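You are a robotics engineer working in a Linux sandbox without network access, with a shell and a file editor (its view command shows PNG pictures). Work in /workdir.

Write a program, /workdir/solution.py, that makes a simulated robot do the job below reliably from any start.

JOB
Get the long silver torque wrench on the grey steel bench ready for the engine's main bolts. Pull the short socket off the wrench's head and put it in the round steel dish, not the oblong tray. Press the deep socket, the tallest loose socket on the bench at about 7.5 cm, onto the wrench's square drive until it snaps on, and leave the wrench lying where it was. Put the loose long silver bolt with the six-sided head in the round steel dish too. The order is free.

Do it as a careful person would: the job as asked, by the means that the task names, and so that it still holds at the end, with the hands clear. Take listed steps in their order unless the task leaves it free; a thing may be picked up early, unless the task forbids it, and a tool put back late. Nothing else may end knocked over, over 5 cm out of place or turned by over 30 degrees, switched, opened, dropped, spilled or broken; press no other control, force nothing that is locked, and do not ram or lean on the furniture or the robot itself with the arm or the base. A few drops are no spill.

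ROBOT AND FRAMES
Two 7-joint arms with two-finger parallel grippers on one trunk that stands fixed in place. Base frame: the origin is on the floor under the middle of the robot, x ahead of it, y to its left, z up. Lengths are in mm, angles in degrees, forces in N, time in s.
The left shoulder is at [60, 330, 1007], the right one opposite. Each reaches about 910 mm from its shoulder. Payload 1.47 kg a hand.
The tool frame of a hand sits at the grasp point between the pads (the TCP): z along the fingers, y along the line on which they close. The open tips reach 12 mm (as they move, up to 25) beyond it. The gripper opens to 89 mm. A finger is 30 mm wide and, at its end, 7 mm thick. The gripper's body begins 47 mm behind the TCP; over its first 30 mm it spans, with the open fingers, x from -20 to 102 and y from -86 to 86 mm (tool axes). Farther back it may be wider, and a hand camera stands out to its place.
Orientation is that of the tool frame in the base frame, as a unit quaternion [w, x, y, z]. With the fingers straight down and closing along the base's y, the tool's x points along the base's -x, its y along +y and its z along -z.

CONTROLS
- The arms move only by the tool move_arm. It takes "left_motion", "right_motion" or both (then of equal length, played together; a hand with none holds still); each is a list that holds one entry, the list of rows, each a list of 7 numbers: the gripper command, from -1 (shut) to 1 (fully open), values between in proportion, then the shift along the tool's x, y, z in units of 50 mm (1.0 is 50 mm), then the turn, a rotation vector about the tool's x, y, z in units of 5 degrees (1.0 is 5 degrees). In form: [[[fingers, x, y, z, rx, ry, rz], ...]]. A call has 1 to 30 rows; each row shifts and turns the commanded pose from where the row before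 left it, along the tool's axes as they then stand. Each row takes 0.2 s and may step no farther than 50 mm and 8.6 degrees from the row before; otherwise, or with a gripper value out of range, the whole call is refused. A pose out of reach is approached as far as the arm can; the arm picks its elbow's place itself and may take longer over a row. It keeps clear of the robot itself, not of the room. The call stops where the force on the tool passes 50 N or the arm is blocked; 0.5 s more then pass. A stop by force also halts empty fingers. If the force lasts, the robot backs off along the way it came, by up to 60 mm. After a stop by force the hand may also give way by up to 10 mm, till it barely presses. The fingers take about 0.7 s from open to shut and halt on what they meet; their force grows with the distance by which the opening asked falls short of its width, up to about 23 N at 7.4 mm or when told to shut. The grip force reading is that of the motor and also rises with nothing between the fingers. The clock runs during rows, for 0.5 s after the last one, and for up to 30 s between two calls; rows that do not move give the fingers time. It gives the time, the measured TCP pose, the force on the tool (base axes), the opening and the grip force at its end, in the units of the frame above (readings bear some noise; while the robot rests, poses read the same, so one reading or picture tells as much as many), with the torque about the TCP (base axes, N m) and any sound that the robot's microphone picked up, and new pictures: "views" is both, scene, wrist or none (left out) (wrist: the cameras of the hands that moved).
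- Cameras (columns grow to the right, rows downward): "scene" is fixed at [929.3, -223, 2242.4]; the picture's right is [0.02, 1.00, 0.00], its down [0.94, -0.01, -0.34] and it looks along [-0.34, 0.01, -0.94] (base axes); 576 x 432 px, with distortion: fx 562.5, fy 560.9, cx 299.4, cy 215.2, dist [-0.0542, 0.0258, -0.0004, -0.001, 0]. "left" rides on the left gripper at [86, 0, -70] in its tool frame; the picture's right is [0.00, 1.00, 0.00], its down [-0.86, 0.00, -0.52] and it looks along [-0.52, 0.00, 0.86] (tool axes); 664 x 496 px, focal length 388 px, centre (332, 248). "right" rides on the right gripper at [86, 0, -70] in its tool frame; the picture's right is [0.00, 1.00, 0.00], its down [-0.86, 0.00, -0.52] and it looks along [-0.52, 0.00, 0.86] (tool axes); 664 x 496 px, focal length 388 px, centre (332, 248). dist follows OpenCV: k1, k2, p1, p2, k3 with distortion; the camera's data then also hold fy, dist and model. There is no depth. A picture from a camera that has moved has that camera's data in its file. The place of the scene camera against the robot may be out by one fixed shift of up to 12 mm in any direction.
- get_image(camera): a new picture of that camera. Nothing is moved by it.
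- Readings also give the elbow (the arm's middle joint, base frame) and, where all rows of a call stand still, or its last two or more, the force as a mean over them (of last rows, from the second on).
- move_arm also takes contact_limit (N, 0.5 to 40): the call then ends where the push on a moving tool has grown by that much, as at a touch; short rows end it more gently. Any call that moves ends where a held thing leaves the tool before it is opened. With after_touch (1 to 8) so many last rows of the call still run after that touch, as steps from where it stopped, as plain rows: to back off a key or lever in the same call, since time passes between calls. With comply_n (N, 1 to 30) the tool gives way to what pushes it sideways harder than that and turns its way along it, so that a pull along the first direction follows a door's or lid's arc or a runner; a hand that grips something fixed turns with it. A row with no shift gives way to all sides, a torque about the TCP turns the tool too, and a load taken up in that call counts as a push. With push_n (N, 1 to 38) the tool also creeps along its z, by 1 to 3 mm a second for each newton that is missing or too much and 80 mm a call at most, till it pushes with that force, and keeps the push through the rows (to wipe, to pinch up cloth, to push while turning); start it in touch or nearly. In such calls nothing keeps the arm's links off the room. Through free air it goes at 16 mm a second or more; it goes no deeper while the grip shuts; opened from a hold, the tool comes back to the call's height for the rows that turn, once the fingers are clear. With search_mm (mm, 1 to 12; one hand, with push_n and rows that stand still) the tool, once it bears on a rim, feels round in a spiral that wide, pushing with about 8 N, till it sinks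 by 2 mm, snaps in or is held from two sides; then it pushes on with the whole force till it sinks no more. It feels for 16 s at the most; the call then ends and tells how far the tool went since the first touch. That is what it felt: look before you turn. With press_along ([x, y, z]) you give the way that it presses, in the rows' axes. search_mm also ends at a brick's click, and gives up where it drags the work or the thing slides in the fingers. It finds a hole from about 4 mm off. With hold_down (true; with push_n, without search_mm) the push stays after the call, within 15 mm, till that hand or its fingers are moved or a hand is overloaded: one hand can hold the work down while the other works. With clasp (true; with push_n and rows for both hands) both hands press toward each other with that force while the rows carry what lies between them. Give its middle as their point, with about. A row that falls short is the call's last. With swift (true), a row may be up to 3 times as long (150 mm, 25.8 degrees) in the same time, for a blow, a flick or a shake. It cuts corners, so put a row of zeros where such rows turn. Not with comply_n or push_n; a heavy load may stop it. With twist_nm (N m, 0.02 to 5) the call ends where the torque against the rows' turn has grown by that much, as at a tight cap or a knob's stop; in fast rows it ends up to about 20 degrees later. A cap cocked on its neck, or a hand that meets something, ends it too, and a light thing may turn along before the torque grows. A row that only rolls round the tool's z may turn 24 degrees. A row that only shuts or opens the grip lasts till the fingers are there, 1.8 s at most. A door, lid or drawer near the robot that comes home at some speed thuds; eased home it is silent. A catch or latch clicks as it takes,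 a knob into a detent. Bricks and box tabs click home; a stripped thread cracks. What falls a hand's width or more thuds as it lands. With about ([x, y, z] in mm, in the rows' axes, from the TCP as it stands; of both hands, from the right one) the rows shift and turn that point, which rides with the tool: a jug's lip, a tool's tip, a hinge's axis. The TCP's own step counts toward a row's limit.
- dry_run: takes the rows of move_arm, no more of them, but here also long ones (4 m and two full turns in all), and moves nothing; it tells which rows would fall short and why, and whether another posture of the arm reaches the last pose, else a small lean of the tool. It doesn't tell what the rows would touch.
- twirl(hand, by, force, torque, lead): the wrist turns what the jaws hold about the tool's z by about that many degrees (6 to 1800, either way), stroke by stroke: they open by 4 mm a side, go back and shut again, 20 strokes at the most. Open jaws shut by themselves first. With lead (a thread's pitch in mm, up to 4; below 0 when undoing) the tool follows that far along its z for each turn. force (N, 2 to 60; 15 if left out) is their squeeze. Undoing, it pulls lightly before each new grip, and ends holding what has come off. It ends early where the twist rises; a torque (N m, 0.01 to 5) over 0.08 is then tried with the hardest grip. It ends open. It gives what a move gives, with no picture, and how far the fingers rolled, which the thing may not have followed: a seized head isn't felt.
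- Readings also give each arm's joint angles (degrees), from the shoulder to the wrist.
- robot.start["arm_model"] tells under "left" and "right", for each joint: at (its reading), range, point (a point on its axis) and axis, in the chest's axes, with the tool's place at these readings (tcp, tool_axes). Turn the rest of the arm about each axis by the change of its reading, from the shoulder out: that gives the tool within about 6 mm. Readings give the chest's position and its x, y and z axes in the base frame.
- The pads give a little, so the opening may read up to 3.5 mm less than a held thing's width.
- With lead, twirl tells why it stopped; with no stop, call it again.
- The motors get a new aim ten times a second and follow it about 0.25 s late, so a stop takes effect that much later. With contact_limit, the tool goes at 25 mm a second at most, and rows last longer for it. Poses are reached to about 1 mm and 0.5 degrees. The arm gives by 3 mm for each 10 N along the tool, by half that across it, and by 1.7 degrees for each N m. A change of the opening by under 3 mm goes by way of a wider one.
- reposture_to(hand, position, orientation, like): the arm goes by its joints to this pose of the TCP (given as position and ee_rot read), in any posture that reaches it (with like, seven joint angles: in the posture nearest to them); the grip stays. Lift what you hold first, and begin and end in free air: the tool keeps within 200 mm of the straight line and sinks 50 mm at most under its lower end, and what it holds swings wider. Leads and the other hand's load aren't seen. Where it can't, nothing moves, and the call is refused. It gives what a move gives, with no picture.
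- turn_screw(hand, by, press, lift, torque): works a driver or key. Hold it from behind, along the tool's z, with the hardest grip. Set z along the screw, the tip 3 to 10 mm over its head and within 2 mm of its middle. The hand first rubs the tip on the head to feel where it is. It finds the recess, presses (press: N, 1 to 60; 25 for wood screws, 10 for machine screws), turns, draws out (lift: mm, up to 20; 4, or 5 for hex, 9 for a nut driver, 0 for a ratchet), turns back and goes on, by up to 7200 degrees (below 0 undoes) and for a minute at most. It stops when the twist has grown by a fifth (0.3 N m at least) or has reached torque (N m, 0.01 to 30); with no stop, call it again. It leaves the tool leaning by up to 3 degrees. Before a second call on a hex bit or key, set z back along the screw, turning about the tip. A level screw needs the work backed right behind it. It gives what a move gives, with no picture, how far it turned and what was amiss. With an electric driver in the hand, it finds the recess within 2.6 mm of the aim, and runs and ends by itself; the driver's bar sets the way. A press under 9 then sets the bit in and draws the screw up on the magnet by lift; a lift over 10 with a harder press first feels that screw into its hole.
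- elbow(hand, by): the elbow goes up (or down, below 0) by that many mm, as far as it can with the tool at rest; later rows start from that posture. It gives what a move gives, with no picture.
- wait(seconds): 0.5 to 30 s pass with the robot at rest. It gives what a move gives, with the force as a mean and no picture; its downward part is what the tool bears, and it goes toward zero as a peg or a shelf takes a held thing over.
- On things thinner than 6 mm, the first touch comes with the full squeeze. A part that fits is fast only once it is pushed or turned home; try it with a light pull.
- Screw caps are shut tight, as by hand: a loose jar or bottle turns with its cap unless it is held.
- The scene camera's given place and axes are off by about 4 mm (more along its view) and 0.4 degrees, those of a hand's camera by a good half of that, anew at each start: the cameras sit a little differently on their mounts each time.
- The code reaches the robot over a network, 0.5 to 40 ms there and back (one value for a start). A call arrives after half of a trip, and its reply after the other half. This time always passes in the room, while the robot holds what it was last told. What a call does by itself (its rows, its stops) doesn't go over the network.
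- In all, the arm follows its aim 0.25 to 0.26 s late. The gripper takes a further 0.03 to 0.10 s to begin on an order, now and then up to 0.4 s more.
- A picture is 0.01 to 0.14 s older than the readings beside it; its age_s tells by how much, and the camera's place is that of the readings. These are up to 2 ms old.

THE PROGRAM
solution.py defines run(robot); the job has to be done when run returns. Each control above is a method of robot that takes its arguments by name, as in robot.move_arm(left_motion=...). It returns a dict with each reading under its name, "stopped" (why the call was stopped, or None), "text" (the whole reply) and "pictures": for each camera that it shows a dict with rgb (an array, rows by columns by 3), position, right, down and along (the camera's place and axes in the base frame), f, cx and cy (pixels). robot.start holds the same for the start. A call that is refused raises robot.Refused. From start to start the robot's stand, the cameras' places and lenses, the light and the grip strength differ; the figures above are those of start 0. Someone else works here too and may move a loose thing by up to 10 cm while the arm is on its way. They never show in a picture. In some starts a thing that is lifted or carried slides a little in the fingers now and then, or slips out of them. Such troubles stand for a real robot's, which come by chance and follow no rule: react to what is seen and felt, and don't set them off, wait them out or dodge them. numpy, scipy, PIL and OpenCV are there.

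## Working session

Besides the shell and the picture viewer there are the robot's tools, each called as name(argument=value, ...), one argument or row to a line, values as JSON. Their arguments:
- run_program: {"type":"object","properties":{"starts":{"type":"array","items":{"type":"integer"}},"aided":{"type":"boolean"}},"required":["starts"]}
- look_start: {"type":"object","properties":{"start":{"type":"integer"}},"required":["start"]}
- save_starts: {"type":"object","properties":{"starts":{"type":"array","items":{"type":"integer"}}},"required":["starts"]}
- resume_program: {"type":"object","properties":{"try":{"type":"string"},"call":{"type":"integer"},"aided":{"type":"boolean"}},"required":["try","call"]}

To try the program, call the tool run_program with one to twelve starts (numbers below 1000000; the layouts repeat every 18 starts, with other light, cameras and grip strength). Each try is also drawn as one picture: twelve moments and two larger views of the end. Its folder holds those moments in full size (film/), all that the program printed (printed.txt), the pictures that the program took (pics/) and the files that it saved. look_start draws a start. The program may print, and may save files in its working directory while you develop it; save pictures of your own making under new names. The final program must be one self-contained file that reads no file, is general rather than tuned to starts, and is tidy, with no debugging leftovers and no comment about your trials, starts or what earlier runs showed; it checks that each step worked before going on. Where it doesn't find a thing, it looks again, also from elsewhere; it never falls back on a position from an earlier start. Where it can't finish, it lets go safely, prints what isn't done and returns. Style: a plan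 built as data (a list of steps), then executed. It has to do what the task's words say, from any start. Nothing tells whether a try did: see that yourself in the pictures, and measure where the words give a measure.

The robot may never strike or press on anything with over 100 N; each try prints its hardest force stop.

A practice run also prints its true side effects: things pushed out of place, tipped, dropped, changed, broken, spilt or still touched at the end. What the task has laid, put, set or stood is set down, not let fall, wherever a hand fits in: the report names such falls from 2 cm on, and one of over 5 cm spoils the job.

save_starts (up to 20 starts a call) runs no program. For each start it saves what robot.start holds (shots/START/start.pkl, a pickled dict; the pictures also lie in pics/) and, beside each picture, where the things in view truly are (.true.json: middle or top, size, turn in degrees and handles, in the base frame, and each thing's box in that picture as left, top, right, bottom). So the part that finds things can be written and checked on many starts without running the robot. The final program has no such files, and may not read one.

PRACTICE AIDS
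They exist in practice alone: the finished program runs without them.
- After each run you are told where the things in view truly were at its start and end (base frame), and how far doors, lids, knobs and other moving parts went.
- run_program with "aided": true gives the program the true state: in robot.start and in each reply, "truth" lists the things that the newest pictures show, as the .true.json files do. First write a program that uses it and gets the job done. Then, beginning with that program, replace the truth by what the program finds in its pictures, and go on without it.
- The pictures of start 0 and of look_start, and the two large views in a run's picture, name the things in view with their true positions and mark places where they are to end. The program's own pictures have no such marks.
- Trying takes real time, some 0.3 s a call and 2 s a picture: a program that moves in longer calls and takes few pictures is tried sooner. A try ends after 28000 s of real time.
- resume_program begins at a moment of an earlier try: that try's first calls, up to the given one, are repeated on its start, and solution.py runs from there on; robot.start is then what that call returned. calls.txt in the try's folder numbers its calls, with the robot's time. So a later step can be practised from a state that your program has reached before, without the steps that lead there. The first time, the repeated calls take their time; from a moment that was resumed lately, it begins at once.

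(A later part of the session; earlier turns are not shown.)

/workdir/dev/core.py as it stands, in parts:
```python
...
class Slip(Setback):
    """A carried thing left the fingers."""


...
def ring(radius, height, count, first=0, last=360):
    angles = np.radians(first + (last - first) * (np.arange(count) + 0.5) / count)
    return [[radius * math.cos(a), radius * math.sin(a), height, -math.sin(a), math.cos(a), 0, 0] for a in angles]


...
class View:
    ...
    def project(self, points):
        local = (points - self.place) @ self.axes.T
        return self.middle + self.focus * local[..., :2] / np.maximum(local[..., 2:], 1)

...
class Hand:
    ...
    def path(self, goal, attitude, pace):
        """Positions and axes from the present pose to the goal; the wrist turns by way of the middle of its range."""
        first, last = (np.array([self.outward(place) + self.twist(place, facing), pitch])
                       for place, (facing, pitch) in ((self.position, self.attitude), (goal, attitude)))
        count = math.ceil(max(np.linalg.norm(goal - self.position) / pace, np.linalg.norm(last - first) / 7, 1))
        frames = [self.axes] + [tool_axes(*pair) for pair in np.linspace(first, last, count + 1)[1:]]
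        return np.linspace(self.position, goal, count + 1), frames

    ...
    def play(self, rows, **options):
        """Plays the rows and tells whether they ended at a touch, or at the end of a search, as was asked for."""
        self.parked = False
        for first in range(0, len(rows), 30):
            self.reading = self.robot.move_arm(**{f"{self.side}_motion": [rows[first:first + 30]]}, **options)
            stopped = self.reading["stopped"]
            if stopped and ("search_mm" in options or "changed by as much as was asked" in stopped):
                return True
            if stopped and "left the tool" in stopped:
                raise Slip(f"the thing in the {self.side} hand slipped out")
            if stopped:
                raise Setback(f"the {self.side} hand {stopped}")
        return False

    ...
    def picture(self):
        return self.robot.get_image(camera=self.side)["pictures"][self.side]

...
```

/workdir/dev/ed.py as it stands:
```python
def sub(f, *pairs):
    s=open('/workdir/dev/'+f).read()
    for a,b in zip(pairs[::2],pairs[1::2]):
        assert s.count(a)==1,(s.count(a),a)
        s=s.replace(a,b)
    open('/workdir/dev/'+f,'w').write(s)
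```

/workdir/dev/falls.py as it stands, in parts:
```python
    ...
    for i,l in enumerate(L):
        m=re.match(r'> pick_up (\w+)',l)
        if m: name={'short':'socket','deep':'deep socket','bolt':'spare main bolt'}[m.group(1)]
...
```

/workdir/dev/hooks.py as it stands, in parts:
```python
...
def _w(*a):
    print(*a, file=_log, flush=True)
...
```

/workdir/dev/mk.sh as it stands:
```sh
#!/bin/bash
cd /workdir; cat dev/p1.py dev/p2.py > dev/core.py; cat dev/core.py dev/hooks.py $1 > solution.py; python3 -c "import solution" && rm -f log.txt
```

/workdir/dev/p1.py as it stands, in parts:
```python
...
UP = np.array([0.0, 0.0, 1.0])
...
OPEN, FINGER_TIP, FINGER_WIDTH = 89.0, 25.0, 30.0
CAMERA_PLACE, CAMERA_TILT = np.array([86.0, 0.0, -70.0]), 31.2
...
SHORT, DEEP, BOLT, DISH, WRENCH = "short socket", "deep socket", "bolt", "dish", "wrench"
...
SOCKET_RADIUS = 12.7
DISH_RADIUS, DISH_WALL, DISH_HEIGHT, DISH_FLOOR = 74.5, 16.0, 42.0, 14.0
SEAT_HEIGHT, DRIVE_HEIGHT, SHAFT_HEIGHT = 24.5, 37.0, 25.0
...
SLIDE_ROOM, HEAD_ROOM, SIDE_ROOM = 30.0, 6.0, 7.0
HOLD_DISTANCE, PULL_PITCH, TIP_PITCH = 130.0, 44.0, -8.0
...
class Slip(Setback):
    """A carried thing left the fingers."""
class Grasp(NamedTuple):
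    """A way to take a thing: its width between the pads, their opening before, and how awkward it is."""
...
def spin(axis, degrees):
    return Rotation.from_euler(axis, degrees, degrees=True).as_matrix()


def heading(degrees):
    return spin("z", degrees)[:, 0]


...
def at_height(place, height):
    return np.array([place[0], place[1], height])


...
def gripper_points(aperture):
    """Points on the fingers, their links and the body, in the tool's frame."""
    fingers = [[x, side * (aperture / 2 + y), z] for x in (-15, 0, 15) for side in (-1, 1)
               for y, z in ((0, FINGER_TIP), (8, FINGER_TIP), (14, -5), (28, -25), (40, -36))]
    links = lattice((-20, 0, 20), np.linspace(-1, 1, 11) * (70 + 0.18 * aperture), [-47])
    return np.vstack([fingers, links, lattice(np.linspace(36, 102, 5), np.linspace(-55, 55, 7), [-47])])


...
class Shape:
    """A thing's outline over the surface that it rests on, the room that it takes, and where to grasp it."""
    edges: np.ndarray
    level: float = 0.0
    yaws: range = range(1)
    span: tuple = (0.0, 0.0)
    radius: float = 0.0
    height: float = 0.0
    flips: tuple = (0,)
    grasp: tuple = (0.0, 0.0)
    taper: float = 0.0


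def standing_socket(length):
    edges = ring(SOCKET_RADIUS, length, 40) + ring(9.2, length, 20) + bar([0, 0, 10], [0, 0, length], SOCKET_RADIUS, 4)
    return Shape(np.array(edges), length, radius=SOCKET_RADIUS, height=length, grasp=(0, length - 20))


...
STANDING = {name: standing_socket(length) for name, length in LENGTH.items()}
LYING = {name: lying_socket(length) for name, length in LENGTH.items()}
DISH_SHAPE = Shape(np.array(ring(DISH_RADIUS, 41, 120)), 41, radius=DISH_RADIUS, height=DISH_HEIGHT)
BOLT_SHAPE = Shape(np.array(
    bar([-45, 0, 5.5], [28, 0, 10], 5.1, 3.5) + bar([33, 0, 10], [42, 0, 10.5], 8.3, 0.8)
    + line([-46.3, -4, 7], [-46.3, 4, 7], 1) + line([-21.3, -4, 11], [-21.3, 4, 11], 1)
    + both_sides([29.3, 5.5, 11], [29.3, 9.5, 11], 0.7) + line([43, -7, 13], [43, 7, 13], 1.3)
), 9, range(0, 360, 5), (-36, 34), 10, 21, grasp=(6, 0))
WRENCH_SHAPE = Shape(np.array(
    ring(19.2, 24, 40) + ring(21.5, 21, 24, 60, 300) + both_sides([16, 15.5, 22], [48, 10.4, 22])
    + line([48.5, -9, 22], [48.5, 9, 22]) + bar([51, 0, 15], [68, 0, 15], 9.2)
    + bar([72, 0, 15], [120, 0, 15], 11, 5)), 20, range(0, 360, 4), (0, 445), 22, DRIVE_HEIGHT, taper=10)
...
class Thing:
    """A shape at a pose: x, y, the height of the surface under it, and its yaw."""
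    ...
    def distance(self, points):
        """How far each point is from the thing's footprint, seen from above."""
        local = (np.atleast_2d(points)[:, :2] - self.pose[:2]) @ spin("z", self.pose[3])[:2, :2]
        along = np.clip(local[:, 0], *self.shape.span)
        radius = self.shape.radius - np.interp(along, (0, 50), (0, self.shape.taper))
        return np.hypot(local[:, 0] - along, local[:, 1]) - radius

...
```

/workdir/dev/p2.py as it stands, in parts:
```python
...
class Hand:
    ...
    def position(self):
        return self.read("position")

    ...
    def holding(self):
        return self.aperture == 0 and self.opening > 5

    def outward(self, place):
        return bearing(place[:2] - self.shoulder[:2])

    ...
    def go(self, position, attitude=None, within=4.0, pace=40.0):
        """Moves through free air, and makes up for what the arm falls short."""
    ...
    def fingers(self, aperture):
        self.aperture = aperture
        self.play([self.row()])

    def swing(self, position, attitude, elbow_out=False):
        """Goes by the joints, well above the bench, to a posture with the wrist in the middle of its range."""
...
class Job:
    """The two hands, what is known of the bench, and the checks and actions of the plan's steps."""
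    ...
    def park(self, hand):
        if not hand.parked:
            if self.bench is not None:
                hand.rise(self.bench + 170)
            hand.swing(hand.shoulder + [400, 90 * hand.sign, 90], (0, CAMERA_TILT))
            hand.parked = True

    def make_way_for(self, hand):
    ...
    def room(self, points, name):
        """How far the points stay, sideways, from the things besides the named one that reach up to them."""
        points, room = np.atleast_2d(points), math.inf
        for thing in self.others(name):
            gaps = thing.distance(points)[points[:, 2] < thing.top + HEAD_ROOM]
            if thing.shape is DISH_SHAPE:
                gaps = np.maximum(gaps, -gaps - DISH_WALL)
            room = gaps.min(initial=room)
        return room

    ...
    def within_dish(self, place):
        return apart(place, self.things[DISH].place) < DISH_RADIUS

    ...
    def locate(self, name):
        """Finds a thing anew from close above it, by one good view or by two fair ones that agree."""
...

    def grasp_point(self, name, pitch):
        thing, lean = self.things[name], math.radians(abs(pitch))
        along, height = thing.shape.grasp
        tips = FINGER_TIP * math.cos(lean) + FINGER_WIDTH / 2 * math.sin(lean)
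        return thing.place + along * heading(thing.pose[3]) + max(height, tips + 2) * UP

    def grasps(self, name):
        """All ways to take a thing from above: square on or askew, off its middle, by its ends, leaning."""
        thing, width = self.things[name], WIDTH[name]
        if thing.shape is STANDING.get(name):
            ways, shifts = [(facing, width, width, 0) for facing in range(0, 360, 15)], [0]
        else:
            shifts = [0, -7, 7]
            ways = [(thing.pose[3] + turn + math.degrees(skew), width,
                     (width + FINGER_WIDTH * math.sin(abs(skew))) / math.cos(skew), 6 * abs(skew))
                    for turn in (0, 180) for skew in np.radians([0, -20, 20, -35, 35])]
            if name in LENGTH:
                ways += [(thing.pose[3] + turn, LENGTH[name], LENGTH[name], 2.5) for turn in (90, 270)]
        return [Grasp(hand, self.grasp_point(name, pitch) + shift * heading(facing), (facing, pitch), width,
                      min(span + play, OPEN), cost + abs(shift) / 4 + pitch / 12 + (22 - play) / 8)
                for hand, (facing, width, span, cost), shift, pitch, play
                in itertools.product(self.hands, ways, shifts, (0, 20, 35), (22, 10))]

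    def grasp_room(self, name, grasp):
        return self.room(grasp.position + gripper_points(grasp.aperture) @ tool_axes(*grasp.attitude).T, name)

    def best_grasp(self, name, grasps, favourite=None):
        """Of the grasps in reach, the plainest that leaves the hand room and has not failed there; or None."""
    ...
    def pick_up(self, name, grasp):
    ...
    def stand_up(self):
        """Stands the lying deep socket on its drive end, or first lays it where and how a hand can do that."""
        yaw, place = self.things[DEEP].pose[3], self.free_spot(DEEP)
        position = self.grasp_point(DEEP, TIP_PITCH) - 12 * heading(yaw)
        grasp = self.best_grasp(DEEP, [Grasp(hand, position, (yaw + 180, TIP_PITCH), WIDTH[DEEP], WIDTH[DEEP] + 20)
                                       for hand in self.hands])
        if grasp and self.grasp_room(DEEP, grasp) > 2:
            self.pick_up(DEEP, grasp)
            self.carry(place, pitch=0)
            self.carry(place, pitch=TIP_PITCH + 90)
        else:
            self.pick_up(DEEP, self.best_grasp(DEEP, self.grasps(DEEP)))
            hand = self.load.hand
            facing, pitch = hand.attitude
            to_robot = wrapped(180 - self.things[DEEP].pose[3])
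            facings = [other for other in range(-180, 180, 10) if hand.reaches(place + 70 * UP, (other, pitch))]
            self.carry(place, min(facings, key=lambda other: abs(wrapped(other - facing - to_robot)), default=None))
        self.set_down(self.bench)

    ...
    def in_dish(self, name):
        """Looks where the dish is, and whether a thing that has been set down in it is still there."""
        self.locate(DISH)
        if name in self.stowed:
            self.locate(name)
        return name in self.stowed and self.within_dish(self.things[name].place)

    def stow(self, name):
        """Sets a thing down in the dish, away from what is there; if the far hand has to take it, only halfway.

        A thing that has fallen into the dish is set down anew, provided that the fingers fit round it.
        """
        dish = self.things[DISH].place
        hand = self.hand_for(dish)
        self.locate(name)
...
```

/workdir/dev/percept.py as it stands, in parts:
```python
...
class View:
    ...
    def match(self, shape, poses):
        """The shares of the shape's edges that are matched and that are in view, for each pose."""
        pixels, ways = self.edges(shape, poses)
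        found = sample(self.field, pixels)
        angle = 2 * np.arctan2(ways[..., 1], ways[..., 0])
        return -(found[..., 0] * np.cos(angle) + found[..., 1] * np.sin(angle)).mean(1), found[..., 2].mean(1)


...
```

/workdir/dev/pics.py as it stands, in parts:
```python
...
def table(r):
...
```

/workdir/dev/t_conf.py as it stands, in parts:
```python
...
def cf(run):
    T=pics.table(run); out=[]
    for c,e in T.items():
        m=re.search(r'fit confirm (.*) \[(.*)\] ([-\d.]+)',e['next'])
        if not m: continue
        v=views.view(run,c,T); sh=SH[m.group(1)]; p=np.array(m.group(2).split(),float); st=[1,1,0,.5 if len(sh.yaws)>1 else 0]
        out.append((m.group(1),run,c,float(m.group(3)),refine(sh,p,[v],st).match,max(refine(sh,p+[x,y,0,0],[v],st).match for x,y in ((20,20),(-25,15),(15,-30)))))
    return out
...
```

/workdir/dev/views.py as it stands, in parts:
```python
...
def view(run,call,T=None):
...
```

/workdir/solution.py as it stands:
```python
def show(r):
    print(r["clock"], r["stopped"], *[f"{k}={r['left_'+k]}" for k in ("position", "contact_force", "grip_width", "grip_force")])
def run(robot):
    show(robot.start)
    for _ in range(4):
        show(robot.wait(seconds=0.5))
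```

```bash
cd /workdir; cat dev/pics.py dev/views.py; python3 - <<'E'
import sys; sys.path.insert(0,'/workdir/dev')
import pics,cv2,numpy as np,views
from core import *
run='022_start110'; T=pics.table(run); ims=[]
for c in (145,147):
    v=views.view(run,c,T); im=pics.picture(T[c])['rgb'][...,::-1].copy()
    d=np.array([559.5,-364.9,800.3]); q=v.project(d+[0,0,25])
    S=3 if c==145 else 2; R=int(300/S)
    big=cv2.resize(cv2.getRectSubPix(im,(2*R,2*R),(float(q[0]),float(q[1]))),(600,600),interpolation=cv2.INTER_CUBIC)
    for r,h,col in ((58.5,14,(0,0,255)),(64,14,(0,255,0)),(74.5,41,(255,0,0))):
        for p in v.project(d+np.array(ring(r,h,36))[:,:3]):
            cv2.circle(big,tuple(int(round(x)) for x in (p-q)*S+299.5),1,col,-1)
    ims.append(big)
cv2.imwrite('/tmp/o.png',np.hstack(ims))
E
```

```text
import glob,re,json,sys,numpy as np,cv2
def rundir(r): return sorted(glob.glob('/workdir/runs/*'+r))[-1]
def table(r):
    d=rundir(r); L=open(d+'/log.txt').read().split('\n')
    fs=[f for f in sorted(glob.glob(d+'/pics/*.png')) if not f.split('/')[-1].startswith('000')]
    out={}; k=0; T={}; last={}
    for i,l in enumerate(L):
        m=re.match(r'\s+TRUTH (.*) \[(.*)\]',l)
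        if m: T[m.group(1)]=np.array(m.group(2).split(),float)
        m=re.match(r'  #(\d+) t\d+ \w+ (\w) .*?\[([-\d. ]+)\] F.* w([\d.]+) g',l)
        if m: last[m.group(2)]=(np.array(m.group(3).split(),float),float(m.group(4)))
        m=re.match(r'  #(\d+) image (\w+)',l)
        if m and k<len(fs):
            out[int(m.group(1))]=dict(file=fs[k],side=m.group(2),truth=dict(T),tcp=last[m.group(2)[0]][0],width=last[m.group(2)[0]][1],next=L[i+1]); k+=1
    return out
def picture(e):
    p=json.load(open(e['file'][:-3]+'json')); p={k:np.array(v) if isinstance(v,list) else v for k,v in p.items()}
    p['rgb']=cv2.imread(e['file'])[...,::-1].copy(); return p
if __name__=='__main__':
    for a in sys.argv[1:]:
        r,cs=a.split(':'); t=table(r)
        for c in cs.split(','): print(t[int(c)]['file'])
import sys; sys.path.insert(0,'/workdir/dev')
import core, pics, numpy as np
from core import *
class FR:
    def __init__(s): s.start={}
_m={}
def view(run,call,T=None):
    T=T or pics.table(run); e=T[call]
    key=(run,e['side'])
    if key not in _m:
        first=min(c for c in T if T[c]['side']==e['side'])
        _m[key]=camera_mount(pics.picture(T[first]))
    h=Hand(FR(),e['side']); h.mount=_m[key]; h.mount.match=0.9
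    h.reading={e['side']+'_grip_width':e['width']}
    h.picture=lambda: pics.picture(e)
    return h.look()
def draw(run,call,things,out,T=None,zoom=2,box=None):
    T=T or pics.table(run); v=view(run,call,T); im=pics.picture(T[call])['rgb'][...,::-1].copy()
    im=cv2.resize(im,None,fx=zoom,fy=zoom,interpolation=cv2.INTER_CUBIC); P=[]
    for t in things:
        R=spin('z',t.pose[3]); p=t.shape.edges[:,:3]@R.T+t.pose[:3]; w=t.shape.edges[:,3:6]@R.T
        a=np.cross(w,p-v.place); p=p+a/np.linalg.norm(a,axis=1)[:,None]*t.shape.edges[:,6:]
        q=(v.project(p)+0.5)*zoom; P.append(q)
        for x in q: cv2.circle(im,(int(x[0]),int(x[1])),1,(0,0,255),-1)
    if box:
        c=np.vstack(P).mean(0).astype(int); im=cv2.getRectSubPix(im,(box,box),(float(c[0]),float(c[1])))
    if out: cv2.imwrite(out,im)
    return im
```

View /tmp/o.png

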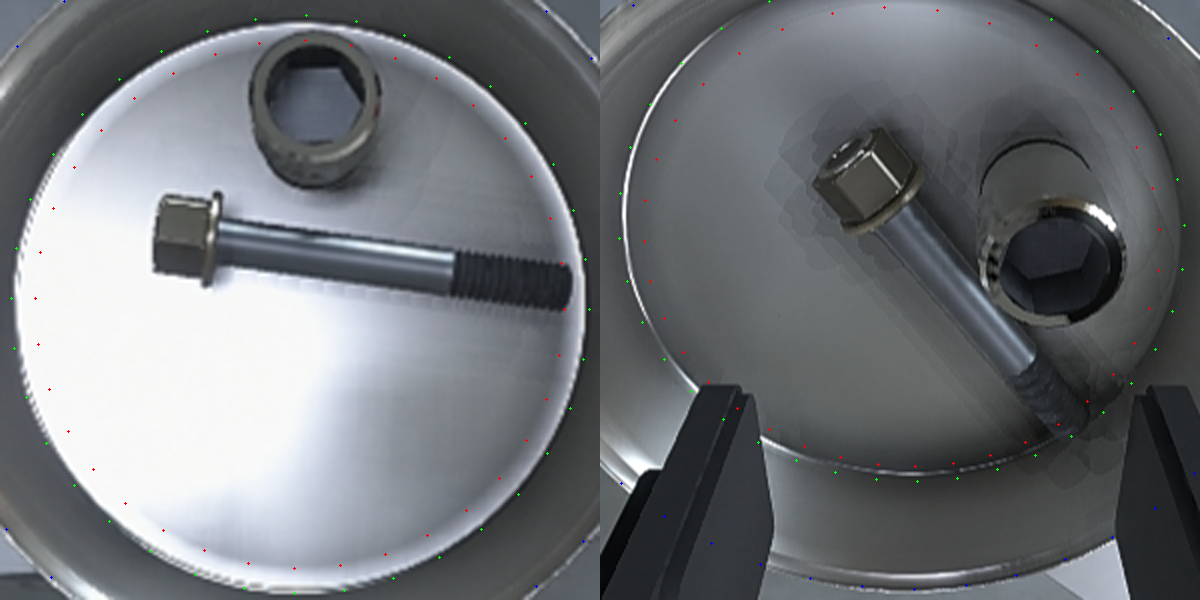

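```bash
cd /workdir/dev; cp p1.py p1_v4.py; cp p2.py p2_v4.py; cat ed.py; python3 - <<'E'
from ed import sub
sub('p1.py',
'DISH_RADIUS, DISH_WALL, DISH_HEIGHT, DISH_FLOOR = 74.5, 16.0, 42.0, 14.0',
'DISH_RADIUS, DISH_HEIGHT, DISH_FLOOR = 74.5, 42.0, 14.0\nDISH_WALL = (DISH_FLOOR, DISH_HEIGHT), (13.5, 5.0)',
'    grasp: tuple = (0.0, 0.0)\n', '    grips: tuple = (0.0,)\n    grip_height: float = 0.0\n',
'grasp=(0, length - 20))', 'grip_height=length - 20)',
'grasp=(6, 0))', 'grips=(6, -11, -28))',
'for x in (-15, 0, 15) for side in (-1, 1)', 'for x in np.linspace(-15, 15, 5) for side in (-1, 1)',
)
sub('p2.py',
'self.aperture == 0 and self.opening > 5', 'self.aperture == 0 and self.opening > 1.5',
'''            hand.swing(hand.shoulder + [400, 90 * hand.sign, 90], (0, CAMERA_TILT))
            hand.parked = True
''','''            pose = hand.shoulder + [400, 90 * hand.sign, 90], (0, CAMERA_TILT)
            try:
                hand.swing(*pose)
            except hand.robot.Refused:
                hand.go(*pose, within=30)
            hand.parked = True
''',
'''            gaps = thing.distance(points)[points[:, 2] < thing.top + HEAD_ROOM]
            if thing.shape is DISH_SHAPE:
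                gaps = np.maximum(gaps, -gaps - DISH_WALL)
            room = gaps.min(initial=room)
''','''            gaps = thing.distance(points)
            if thing.shape is DISH_SHAPE:
                gaps = np.maximum(gaps, -gaps - np.interp(points[:, 2] - self.bench, *DISH_WALL))
            room = gaps[points[:, 2] < thing.top + HEAD_ROOM].min(initial=room)
''',
'''    def grasp_point(self, name, pitch):
        thing, lean = self.things[name], math.radians(abs(pitch))
        along, height = thing.shape.grasp
''','''    def grasp_point(self, name, along, pitch):
        thing, lean = self.things[name], math.radians(abs(pitch))
''',
'max(height, tips + 2) * UP','max(thing.shape.grip_height, tips + 2) * UP',
'''            ways, shifts = [(facing, width, width, 0) for facing in range(0, 360, 15)], [0]
        else:
            shifts = [0, -7, 7]
''','''            ways = [(facing, width, width, 0) for facing in range(0, 360, 15)]
        else:
''',
'''        return [Grasp(hand, self.grasp_point(name, pitch) + shift * heading(facing), (facing, pitch), width,
                      min(span + play, OPEN), cost + abs(shift) / 4 + pitch / 12 + (22 - play) / 8)
                for hand, (facing, width, span, cost), shift, pitch, play
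                in itertools.product(self.hands, ways, shifts, (0, 20, 35), (22, 10))]
''','''        return [Grasp(hand, self.grasp_point(name, along, pitch) + shift * heading(facing), (facing, pitch), width,
                      min(span + play, OPEN), cost + 2 * rank + abs(shift) / 4 + pitch / 12 + (22 - play) / 8)
                for hand, (facing, width, span, cost), (rank, along), shift, pitch, play
                in itertools.product(self.hands, ways, enumerate(thing.shape.grips), (0, -7, 7), (0, 20, 35), (22, 10))]
''',
'self.grasp_point(DEEP, TIP_PITCH) - 12 * heading(yaw)', 'self.grasp_point(DEEP, -12, TIP_PITCH)',
)
E
./mk.sh; cat > t_dish.py <<'E'
import sys; sys.path.insert(0,'/workdir/dev')
import numpy as np, time, importlib
core=importlib.import_module(sys.argv[1]); globals().update(vars(core))
class R: start={}; Refused=RuntimeError
rng=np.random.default_rng(0)
def outline(t):
    a=np.radians(np.arange(0,360,15)); 
    if t.shape is BOLT_SHAPE: p=np.array([[x,y,0] for x in np.arange(-46,29,4) for y in (-5,5)]+[[x,y,0] for x in (30,36,43) for y in (-9,9)])
    elif t.shape is STANDING[SHORT]: p=np.c_[12.7*np.cos(a),12.7*np.sin(a),0*a]
    else: p=np.array([[x,y,0] for x in np.arange(-20,21,4) for y in (-12.7,12.7)])
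    return t.place+p@spin('z',t.pose[3]).T
def rand(shape,d,avoid=None,wall=False):
    while 1:
        t=Thing(shape,np.r_[d[:2]+rng.uniform(-55,55,2),814,rng.uniform(0,360)])
        o=outline(t); r=np.hypot(*(o[:,:2]-d[:2]).T).max()
        lim=65 if shape is LYING[SHORT] else 62
        if r>lim or (wall and r<lim-3): continue
        if avoid is not None and avoid.distance(o).min()<0: continue
        return t
for case in ('short standing','short lying','short standing wall','short lying wall','bolt+standing','bolt+lying','bolt wall+standing'):
    rooms=[]; t0=time.time()
    for k in range(40):
        j=Job(R()); j.bench=800; h=rng.choice([-100,-150,-200]); d=np.array([559.,h-215,800,0])
        j.things[DISH]=Thing(DISH_SHAPE,d); j.things[WRENCH]=Thing(WRENCH_SHAPE,np.array([664.,h,800,-90])); j.things[DEEP]=Thing(STANDING[DEEP],np.array([664.,h,824.5,0]))
        sh=LYING[SHORT] if 'lying' in case else STANDING[SHORT]
        if case.startswith('short'): name=SHORT; j.things[SHORT]=rand(sh,d,wall='wall' in case)
        else:
            name=BOLT; j.things[SHORT]=Thing(sh,d+[34,-2,14,0]); j.things[BOLT]=rand(BOLT_SHAPE,d,j.things[SHORT],'wall' in case)
        g=j.best_grasp(name,j.grasps(name),j.right); rooms.append(j.grasp_room(name,g))
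    rooms=np.array(rooms); print('%-22s >=2: %2d  >=0: %2d  >=-2: %2d  >=-4: %2d of %d  min %.0f  %.1fs'%(case,(rooms>=2).sum(),(rooms>=0).sum(),(rooms>=-2).sum(),(rooms>=-4).sum(),len(rooms),rooms.min(),(time.time()-t0)/40))
E
python3 t_dish.py core_v4 > /tmp/a.txt & python3 t_dish.py core; wait; echo old; cat /tmp/a.txt
```

```text
def sub(f, *pairs):
    s=open('/workdir/dev/'+f).read()
    for a,b in zip(pairs[::2],pairs[1::2]):
        assert s.count(a)==1,(s.count(a),a)
        s=s.replace(a,b)
    open('/workdir/dev/'+f,'w').write(s)
short standing         >=2: 36  >=0: 37  >=-2: 39  >=-4: 40 of 40  min -2  1.1s
short lying            >=2: 36  >=0: 39  >=-2: 40  >=-4: 40 of 40  min -0  0.5s
short standing wall    >=2: 22  >=0: 33  >=-2: 38  >=-4: 40 of 40  min -3  1.1s
short lying wall       >=2: 33  >=0: 40  >=-2: 40  >=-4: 40 of 40  min 0  0.5s
bolt+standing          >=2: 40  >=0: 40  >=-2: 40  >=-4: 40 of 40  min 5  0.8s
bolt+lying             >=2: 40  >=0: 40  >=-2: 40  >=-4: 40 of 40  min 2  0.8s
bolt wall+standing     >=2: 40  >=0: 40  >=-2: 40  >=-4: 40 of 40  min 4  0.8s
old
short standing         >=2: 14  >=0: 14  >=-2: 30  >=-4: 39 of 40  min -6  0.4s
short lying            >=2: 26  >=0: 30  >=-2: 38  >=-4: 40 of 40  min -3  0.5s
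short standing wall    >=2:  0  >=0:  0  >=-2:  9  >=-4: 33 of 40  min -4  0.3s
short lying wall       >=2: 21  >=0: 27  >=-2: 35  >=-4: 40 of 40  min -4  0.5s
bolt+standing          >=2: 37  >=0: 38  >=-2: 40  >=-4: 40 of 40  min -1  0.5s
bolt+lying             >=2: 32  >=0: 36  >=-2: 37  >=-4: 40 of 40  min -4  0.5s
bolt wall+standing     >=2: 25  >=0: 34  >=-2: 40  >=-4: 40 of 40  min -1  0.5s
```

```bash
cd /workdir/dev; python3 - <<'E'
from ed import sub
sub('p1.py',
'    grips: tuple = (0.0,)\n    grip_height: float = 0.0\n', '    grips: tuple = ((0.0, 0.0),)\n',
'''    return Shape(np.array(edges), length, radius=SOCKET_RADIUS, height=length, grip_height=length - 20)''',
'''    grips = (0, length - 20), (0, length - 2)
    return Shape(np.array(edges), length, radius=SOCKET_RADIUS, height=length, grips=grips)''',
'grips=(6, -11, -28))', 'grips=((6, 0), (-11, 0), (-28, 0)))',
'the room that it takes, and where to grasp it."""', 'the room that it takes, and its grips (along, up)."""',
)
sub('p2.py',
'''    def grasp_point(self, name, along, pitch):
''','''    def grasp_point(self, name, along, height, pitch):
''',
'max(thing.shape.grip_height, tips + 2) * UP','max(height, tips + 2) * UP',
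'self.grasp_point(name, along, pitch) + shift','self.grasp_point(name, *grip, pitch) + shift',
'(rank, along), shift','(rank, grip), shift',
'self.grasp_point(DEEP, -12, TIP_PITCH)', 'self.grasp_point(DEEP, -12, 0, TIP_PITCH)',
'''        self.locate(name)
        grasp = self.best_grasp(name, self.grasps(name), hand)
        if self.within_dish(self.things[name].place):
            self.stowed.add(name)
            if grasp is None or self.grasp_room(name, grasp) < 0:
                return
        self.pick_up(name, grasp)
''','''        self.locate(name)
        fell_in = self.within_dish(self.things[name].place)
        if fell_in:
            for neighbour in self.stowed - {name}:
                self.locate(neighbour)
        grasp = self.best_grasp(name, self.grasps(name), hand)
        if fell_in and (grasp is None or self.grasp_room(name, grasp) < -2):
            return self.stowed.add(name)
        self.pick_up(name, grasp)
''')
E
cat > x_drop.py <<'E'

_sd = Job.set_down; _cnt = {SHORT: 0, BOLT: 0}; _rng = np.random.default_rng()
def _set_down(self, floor):
    hand, name, _ = self.load
    if floor > self.bench + 5 and _cnt[name] < 2:
        _cnt[name] += 1
        d = self.things[DISH].place
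        off = _rng.uniform(10, 42 if name == SHORT else 24) * heading(_rng.uniform(0, 360))
        f, p = hand.attitude
        if name == BOLT: f = hand.outward(d) + _rng.uniform(-90, 90)
        hand.go(at_height(d + off, hand.position[2]), (f, p))
        self.things[name].pose[:3] = at_height(hand.position, self.bench)
        hand.fingers(45); hand.fingers(0); _w('   DEV DROP')
        raise Slip('dev drop')
    return _sd(self, floor)
Job.set_down = _set_down
E
./mk.sh dev/x_drop.py; python3 t_dish.py core
```

```text
short standing         >=2: 39  >=0: 40  >=-2: 40  >=-4: 40 of 40  min 1  1.2s
short lying            >=2: 36  >=0: 39  >=-2: 40  >=-4: 40 of 40  min -0  0.3s
short standing wall    >=2: 39  >=0: 40  >=-2: 40  >=-4: 40 of 40  min 1  1.2s
short lying wall       >=2: 33  >=0: 40  >=-2: 40  >=-4: 40 of 40  min 0  0.3s
bolt+standing          >=2: 40  >=0: 40  >=-2: 40  >=-4: 40 of 40  min 5  0.8s
bolt+lying             >=2: 40  >=0: 40  >=-2: 40  >=-4: 40 of 40  min 2  0.9s
bolt wall+standing     >=2: 40  >=0: 40  >=-2: 40  >=-4: 40 of 40  min 4  0.8s
```

run_program(
  starts=[102,104,108,109,112,106],
  aided=true,
)

```text
start 102: the program ran to its end; ended at 363 s after 191 calls; force stops 0; side effects: none; picture: runs/026_start102/film.png
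truly, at the start (base frame, mm): torque wrench middle [660.0, -303.0, 818.0], turned -90.0 degrees; spare main bolt middle [569.0, 312.0, 808.0], turned 0.0 degrees; steel parts dish middle [559.0, -365.0, 821.0], turned -90.0 degrees; deep socket middle [570.0, -230.0, 837.0], turned -90.0 degrees; torque setting grip middle [660.0, -541.0, 815.0], turned to 200.0 degrees (shut 0.0, open 300.0); socket middle [660.0, -150.0, 845.0], turned -90.0 degrees
truly, at the end (base frame, mm): torque wrench middle [664.0, -300.0, 818.0], turned -90.0 degrees; spare main bolt middle [542.0, -373.0, 822.0], turned 12.0 degrees; steel parts dish middle [559.0, -365.0, 821.0], turned -90.0 degrees; socket middle [591.0, -365.0, 834.0], turned 98.0 degrees; torque setting grip middle [663.0, -538.0, 815.0], turned to 200.2 degrees (shut 0.0, open 300.0); deep socket middle [664.0, -147.0, 862.0], turned -88.0 degrees
truly, parts that move: torque setting grip turns from 0 (shut) to 300 (open) degrees: 200 at the start, 200 to 200.3 on the way, 200.2 at the end; fastener drawer slides from 0 (shut) to 360 (open) mm: 0 at the start, 0 to 0 on the way, 0 at the end; gasket drawer slides from 0 (shut) to 360 (open) mm: 0 at the start, 0 to 0 on the way, 0 at the end; ratchet reverse lever turns from -25 (shut) to 25 (open) degrees: -25 at the start, -25 to -25 on the way, -25 at the end
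Setback in 'put the short socket in the dish': dev drop
Setback in 'put the short socket in the dish': dev drop
Setback in 'put the bolt in the dish': dev drop
Setback in 'put the bolt in the dish': dev drop
All done.

start 104: the program ran to its end; ended at 502 s after 272 calls; force stops 0; side effects: spare main bolt was let fall 5 cm into its place; picture: runs/026_start104/film.png
truly, at the start (base frame, mm): torque wrench middle [660.0, -303.0, 818.0], turned -90.0 degrees; spare main bolt middle [569.0, 312.0, 808.0], turned 0.0 degrees; steel parts dish middle [559.0, -365.0, 821.0], turned -90.0 degrees; deep socket middle [570.0, -230.0, 837.0], turned -90.0 degrees; socket middle [660.0, -150.0, 845.0], turned -90.0 degrees; torque setting grip middle [660.0, -541.0, 815.0], turned to 200.0 degrees (shut 0.0, open 300.0)
truly, at the end (base frame, mm): torque wrench middle [665.0, -300.0, 818.0], turned -90.0 degrees; spare main bolt middle [599.0, -352.0, 836.0], turned 51.0 degrees; steel parts dish middle [559.0, -365.0, 821.0], turned -90.0 degrees; socket middle [582.0, -367.0, 826.0], turned -94.0 degrees; torque setting grip middle [663.0, -537.0, 815.0], turned to 200.2 degrees (shut 0.0, open 300.0); deep socket middle [666.0, -147.0, 862.0], turned -92.0 degrees
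truly, parts that move: torque setting grip turns from 0 (shut) to 300 (open) degrees: 200 at the start, 200 to 200.3 on the way, 200.2 at the end; fastener drawer slides from 0 (shut) to 360 (open) mm: 0 at the start, 0 to 0 on the way, 0 at the end; gasket drawer slides from 0 (shut) to 360 (open) mm: 0 at the start, 0 to 0 on the way, 0 at the end; ratchet reverse lever turns from -25 (shut) to 25 (open) degrees: -25 at the start, -25 to -25 on the way, -25 at the end
Setback in 'press the deep socket onto the drive': the deep socket hangs too low in the fingers
Setback in 'press the deep socket onto the drive': the thing in the right hand slipped out
Setback in 'put the short socket in the dish': the short socket slipped out
Setback in clearing the hands: the thing in the right hand slipped out
Setback in 'put the short socket in the dish': the thing in the right hand slipped out
Setback in 'put the short socket in the dish': dev drop
Setback in 'put the short socket in the dish': the thing in the right hand slipped out
Setback in 'put the short socket in the dish': the short socket slipped out
Setback in clearing the hands: the thing in the right hand slipped out
Setback in 'put the short socket in the dish': dev drop
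Setback in 'put the bolt in the dish': dev drop
All done.

start 108: the program ran to its end; ended at 443 s after 240 calls; force stops 0; side effects: spare bolt was dropped, not set down; spare main bolt was let fall 5 cm into its place; picture: runs/026_start108/film.png
truly, at the start (base frame, mm): torque wrench middle [660.0, -353.0, 818.0], turned -90.0 degrees; spare main bolt middle [569.0, 262.0, 808.0], turned 0.0 degrees; steel parts dish middle [559.0, -415.0, 821.0], turned -90.0 degrees; deep socket middle [570.0, -280.0, 837.0], turned -90.0 degrees; socket middle [660.0, -200.0, 845.0], turned -90.0 degrees
truly, at the end (base frame, mm): torque wrench middle [663.0, -354.0, 818.0], turned -91.0 degrees; spare main bolt middle [543.0, -417.0, 822.0], turned -22.0 degrees; steel parts dish middle [560.0, -414.0, 821.0], turned -89.0 degrees; socket middle [588.0, -418.0, 834.0], turned 113.0 degrees; deep socket middle [665.0, -201.0, 862.0], turned -77.0 degrees; torque setting grip middle [661.0, -592.0, 815.0], turned to 200.1 degrees (shut 0.0, open 300.0)
truly, parts that move: torque setting grip turns from 0 (shut) to 300 (open) degrees: 200 at the start, 200 to 200.2 on the way, 200.1 at the end; fastener drawer slides from 0 (shut) to 360 (open) mm: 0 at the start, 0 to 0 on the way, 0 at the end; gasket drawer slides from 0 (shut) to 360 (open) mm: 0 at the start, 0 to 0 on the way, 0 at the end; ratchet reverse lever turns from -25 (shut) to 25 (open) degrees: -25 at the start, -25 to -25 on the way, -25 at the end
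Setback in 'put the short socket in the dish': dev drop
Setback in 'put the short socket in the dish': dev drop
Setback in 'put the short socket in the dish': the short socket is not seen under the hand
Setback in 'put the short socket in the dish': the short socket is not seen under the hand
Setback in 'put the short socket in the dish': the hand met something on its way to the short socket
Setback in 'put the short socket in the dish': the hand met something on its way to the short socket
Setback in 'put the short socket in the dish': the fingers did not close on the short socket
Setback in 'put the bolt in the dish': dev drop
Setback in 'put the bolt in the dish': dev drop
All done.

start 109: the program ran to its end; ended at 460 s after 238 calls; force stops 0; side effects: spare bolt was dropped, not set down; spare main bolt was let fall 6 cm into its place; picture: runs/026_start109/film.png
truly, at the start (base frame, mm): torque wrench middle [660.0, -253.0, 818.0], turned -90.0 degrees; spare main bolt middle [569.0, 362.0, 808.0], turned 0.0 degrees; steel parts dish middle [559.0, -315.0, 821.0], turned -90.0 degrees; deep socket middle [570.0, -180.0, 837.0], turned -90.0 degrees; socket middle [660.0, -100.0, 845.0], turned -90.0 degrees
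truly, at the end (base frame, mm): torque wrench middle [663.0, -252.0, 818.0], turned -90.0 degrees; spare main bolt middle [544.0, -306.0, 822.0], turned 169.0 degrees; steel parts dish middle [559.0, -315.0, 821.0], turned -90.0 degrees; socket middle [597.0, -303.0, 827.0], turned -53.0 degrees; torque setting grip middle [661.0, -490.0, 815.0], turned to 200.1 degrees (shut 0.0, open 300.0); deep socket middle [664.0, -99.0, 862.0], turned -84.0 degrees
truly, parts that move: torque setting grip turns from 0 (shut) to 300 (open) degrees: 200 at the start, 200 to 200.2 on the way, 200.1 at the end; fastener drawer slides from 0 (shut) to 360 (open) mm: 0 at the start, 0 to 0 on the way, 0 at the end; gasket drawer slides from 0 (shut) to 360 (open) mm: 0 at the start, 0 to 0 on the way, 0 at the end; ratchet reverse lever turns from -25 (shut) to 25 (open) degrees: -25 at the start, -25 to -25 on the way, -25 at the end
Setback in 'put the short socket in the dish': dev drop
Setback in 'put the short socket in the dish': dev drop
Setback in 'put the short socket in the dish': the hand met something on its way to the short socket
Setback in 'put the short socket in the dish': the thing in the right hand slipped out
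Setback in 'put the bolt in the dish': the thing in the left hand slipped out
Setback in 'put the bolt in the dish': dev drop
Setback in 'put the bolt in the dish': dev drop
All done.

start 112: the program ran to its end; ended at 371 s after 200 calls; force stops 0; side effects: none; picture: runs/026_start112/film.png
truly, at the start (base frame, mm): torque wrench middle [660.0, -253.0, 818.0], turned -90.0 degrees; spare main bolt middle [569.0, 362.0, 808.0], turned 0.0 degrees; steel parts dish middle [559.0, -315.0, 821.0], turned -90.0 degrees; deep socket middle [570.0, -180.0, 837.0], turned -90.0 degrees; socket middle [660.0, -100.0, 845.0], turned -90.0 degrees; paste brush middle [820.0, 212.0, 805.0], turned -85.0 degrees
truly, at the end (base frame, mm): torque wrench middle [663.0, -251.0, 818.0], turned -90.0 degrees; spare main bolt middle [548.0, -299.0, 822.0], turned 142.0 degrees; steel parts dish middle [559.0, -315.0, 821.0], turned -90.0 degrees; socket middle [588.0, -317.0, 826.0], turned -80.0 degrees; torque setting grip middle [662.0, -489.0, 815.0], turned to 200.2 degrees (shut 0.0, open 300.0); deep socket middle [664.0, -98.0, 862.0], turned -84.0 degrees
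truly, parts that move: torque setting grip turns from 0 (shut) to 300 (open) degrees: 200 at the start, 200 to 200.3 on the way, 200.2 at the end; fastener drawer slides from 0 (shut) to 360 (open) mm: 0 at the start, 0 to 0 on the way, 0 at the end; gasket drawer slides from 0 (shut) to 360 (open) mm: 0 at the start, 0 to 0 on the way, 0 at the end; ratchet reverse lever turns from -25 (shut) to 25 (open) degrees: -25 at the start, -25 to -25 on the way, -25 at the end
Setback in 'put the short socket in the dish': dev drop
Setback in 'put the short socket in the dish': dev drop
Setback in 'put the bolt in the dish': dev drop
Setback in 'put the bolt in the dish': dev drop
All done.

start 106: the program ran to its end; ended at 548 s after 292 calls; force stops 0; side effects: parts dish was pushed out of place; picture: runs/026_start106/film.png
truly, at the start (base frame, mm): torque wrench middle [660.0, -303.0, 818.0], turned -90.0 degrees; spare main bolt middle [569.0, 312.0, 808.0], turned 0.0 degrees; steel parts dish middle [559.0, -365.0, 821.0], turned -90.0 degrees; deep socket middle [570.0, -230.0, 837.0], turned -90.0 degrees
truly, at the end (base frame, mm): torque wrench middle [675.0, -301.0, 818.0], turned -87.0 degrees; spare main bolt middle [585.0, -403.0, 822.0], turned 37.0 degrees; steel parts dish middle [603.0, -407.0, 821.0], turned -43.0 degrees; socket middle [639.0, -399.0, 827.0], turned 153.0 degrees; torque setting grip middle [688.0, -538.0, 815.0], turned to 200.2 degrees (shut 0.0, open 300.0); deep socket middle [666.0, -148.0, 862.0], turned -84.0 degrees
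truly, parts that move: torque setting grip turns from 0 (shut) to 300 (open) degrees: 200 at the start, 200 to 200.3 on the way, 200.2 at the end; fastener drawer slides from 0 (shut) to 360 (open) mm: 0 at the start, 0 to 0 on the way, 0 at the end; gasket drawer slides from 0 (shut) to 360 (open) mm: 0 at the start, 0 to 0 on the way, 0 at the end; ratchet reverse lever turns from -25 (shut) to 25 (open) degrees: -25 at the start, -25 to -25 on the way, -25 at the end
Setback in 'put the short socket in the dish': dev drop
Setback in 'put the short socket in the dish': dev drop
Setback in 'put the short socket in the dish': the fingers did not close on the short socket
Setback in 'put the short socket in the dish': the fingers did not close on the short socket
Setback in 'put the short socket in the dish': the fingers did not close on the short socket
Setback in 'put the short socket in the dish': the fingers did not close on the short socket
Setback in 'put the bolt in the dish': dev drop
Setback in 'put the bolt in the dish': the hand met something on its way to the bolt
Setback in 'put the bolt in the dish': the bolt is not seen under the hand
Setback in 'put the bolt in the dish': the hand met something on its way to the bolt
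Setback in 'put the bolt in the dish': the hand met something on its way to the bolt
Setback in 'put the bolt in the dish': dev drop
Setback in 'put the bolt in the dish': the fingers did not close on the bolt
All done.
```

```bash
cd /workdir; cat > dev/brief.py <<'E'
import sys,re,glob
# brief.py run from_call: compact log of picks, truth and setbacks
f=glob.glob('/workdir/runs/*'+sys.argv[1]+'/log.txt')[-1]; lo=int(sys.argv[2]); hi=int(sys.argv[3]) if len(sys.argv)>3 else 1e9; n=0; last=''
for l in open(f):
    l=l.rstrip(); m=re.match(r'  #(\d+)',l)
    if m: n=int(m.group(1))
    if not lo<=n<=hi: continue
    mm=re.match(r'  #(\d+) t\d+ move \w n\d+ (.*?)\[([-\d. ]+)\] F.* w([\d.]+) g',l)
    if mm and ('contact' in mm.group(2) or ' n1 ' in l or 'left the' in l): print(' #%d'%n,'feel' if 'contact' in mm.group(2) else '','[%s] w%s'%(mm.group(3),mm.group(4)),'TOUCH' if 'changed by' in l else 'LEFT' if 'left the' in l else '')
    elif 'TRUTH' in l: print('    T',l.split('TRUTH ')[1].replace('spare main ','').replace('steel parts ',''))
    elif l.startswith(('> pick_up','! stow','   DEV','> set_down')): print(l)
    elif l.startswith('   = spot') and 'dish' not in l: print('  =',l[10:])
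    elif 'fit confirm' in l and 'dish' not in l: print('  c',l[17:])
E
python3 dev/brief.py 026_start108 185; echo; echo ==== 102; python3 dev/brief.py 026_start102 135
```

```text
  c bolt0 [569.5 259.1 800.4 270.2] 0.79
 #188 feel [569.7 254.1 829.9] w32.5 
 #189  [569.6 254.1 831.1] w9.5 
    T bolt [570 262 808 -1 86]
    T bolt [559 -178 837 -123 86]
    T bolt [541 -419 884 170 86]
    T bolt [574 -401 884 -37 86]
 #194  [569.5 -407.3 907.2] w45.0 
    T bolt [557 -397 822 117 86]
 #195  [569.5 -407.3 907.2] w0.0 
   DEV DROP
! stow: dev drop
  = bolt bolt0 [556.1 -397.6 814.4 220.2] 0.81
  = short socket short socket0 [588.2 -417.6 814.4 0.0] 0.82
> pick_up bolt right [365 0] w10 a56 room 8
  c bolt0 [555.3 -398.5 814.4 220.2] 0.46
 #206 feel [552.0 -402.0 841.6] w56.0 
 #207  [551.9 -401.9 841.6] w9.8 
    T bolt [559 -401 822 86 86]
    T bolt [544 -418 886 -18 86]
    T bolt [551 -391 886 122 86]
 #211  [545.2 -395.8 906.1] w44.7 
    T bolt [560 -394 822 119 86]
 #212  [545.2 -395.7 906.0] w0.2 
   DEV DROP
! stow: dev drop
  = bolt bolt0 [558.3 -395.0 814.4 221.3] 0.83
  = short socket short socket0 [588.0 -417.7 814.4 0.0] 0.81
> pick_up bolt right [366 0] w10 a56 room 5
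  c bolt0 [557.9 -395.9 814.4 221.9] 0.45
 #224 feel [553.8 -399.1 841.7] w56.1 
 #225  [553.8 -399.1 841.7] w9.6 
    T bolt [561 -398 822 87 86]
    T bolt [544 -417 886 -18 86]
> set_down
 #228 feel [545.2 -410.3 841.7] w9.6 TOUCH
    T bolt [544 -417 822 -18 86]
 #229  [545.2 -410.3 841.6] w25.2 
    T bolt [543 -417 822 -22 86]
  = bolt bolt0 [543.9 -414.4 814.4 81.5] 0.79
  = short socket short socket0 [587.9 -417.5 814.4 0.0] 0.81

==== 102
  c bolt0 [570.0 309.1 800.1 270.6] 0.78
 #136 feel [568.4 298.0 831.7] w32.4 
 #137  [568.3 298.1 831.9] w9.7 
    T bolt [568 312 808 0 86]
    T bolt [553 -113 838 -5 86]
    T bolt [540 -349 887 -7 86]
    T bolt [545 -350 885 -7 86]
    T bolt [576 -378 885 -167 86]
 #143  [572.5 -365.4 909.1] w44.7 
    T bolt [540 -376 822 177 86]
 #144  [572.5 -365.4 909.2] w0.0 
    T bolt [541 -376 822 177 87]
   DEV DROP
! stow: dev drop
  = bolt bolt0 [542.1 -374.2 814.1 83.5] 0.82
  = bolt bolt0 [542.2 -374.2 814.1 83.0] 0.83
  = short socket short socket0 [595.2 -368.1 814.1 0.0] 0.83
> pick_up bolt right [83 0] w10 a32 room 9
  c bolt0 [542.1 -374.6 814.1 82.9] 0.57
 #157 feel [543.5 -367.6 840.3] w32.0 
 #158  [543.6 -367.6 840.3] w10.6 
    T bolt [543 -376 822 177 86]
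    T bolt [542 -371 885 179 86]
    T bolt [566 -383 886 126 86]
 #162  [573.3 -378.8 904.5] w45.4 
    T bolt [581 -397 822 133 86]
    T socket [592 -365 834 100 0]
 #163  [573.3 -378.8 904.5] w0.1 
   DEV DROP
! stow: dev drop
  = bolt bolt0 [582.8 -396.1 814.1 34.1] 0.79
  = short socket short socket0 [592.2 -365.4 814.1 0.0] 0.77
> pick_up bolt right [34 0] w10 a20 room -0
  c bolt0 [582.7 -396.4 814.1 32.6] 0.55
 #175 feel [574.1 -401.0 839.6] w20.4 
 #176  [574.2 -401.1 839.5] w9.9 
    T bolt [581 -397 822 134 86]
    T socket [590 -364 834 101 0]
    T bolt [543 -373 888 9 86]
    T socket [591 -365 834 98 0]
> set_down
 #179 feel [542.9 -365.2 839.7] w9.9 TOUCH
    T bolt [543 -373 822 9 86]
 #180  [542.8 -365.2 839.6] w25.6 
    T bolt [542 -373 822 12 86]
  = bolt bolt0 [543.0 -375.6 814.1 269.4] 0.83
  = short socket short socket0 [591.5 -365.3 814.1 0.0] 0.83
```

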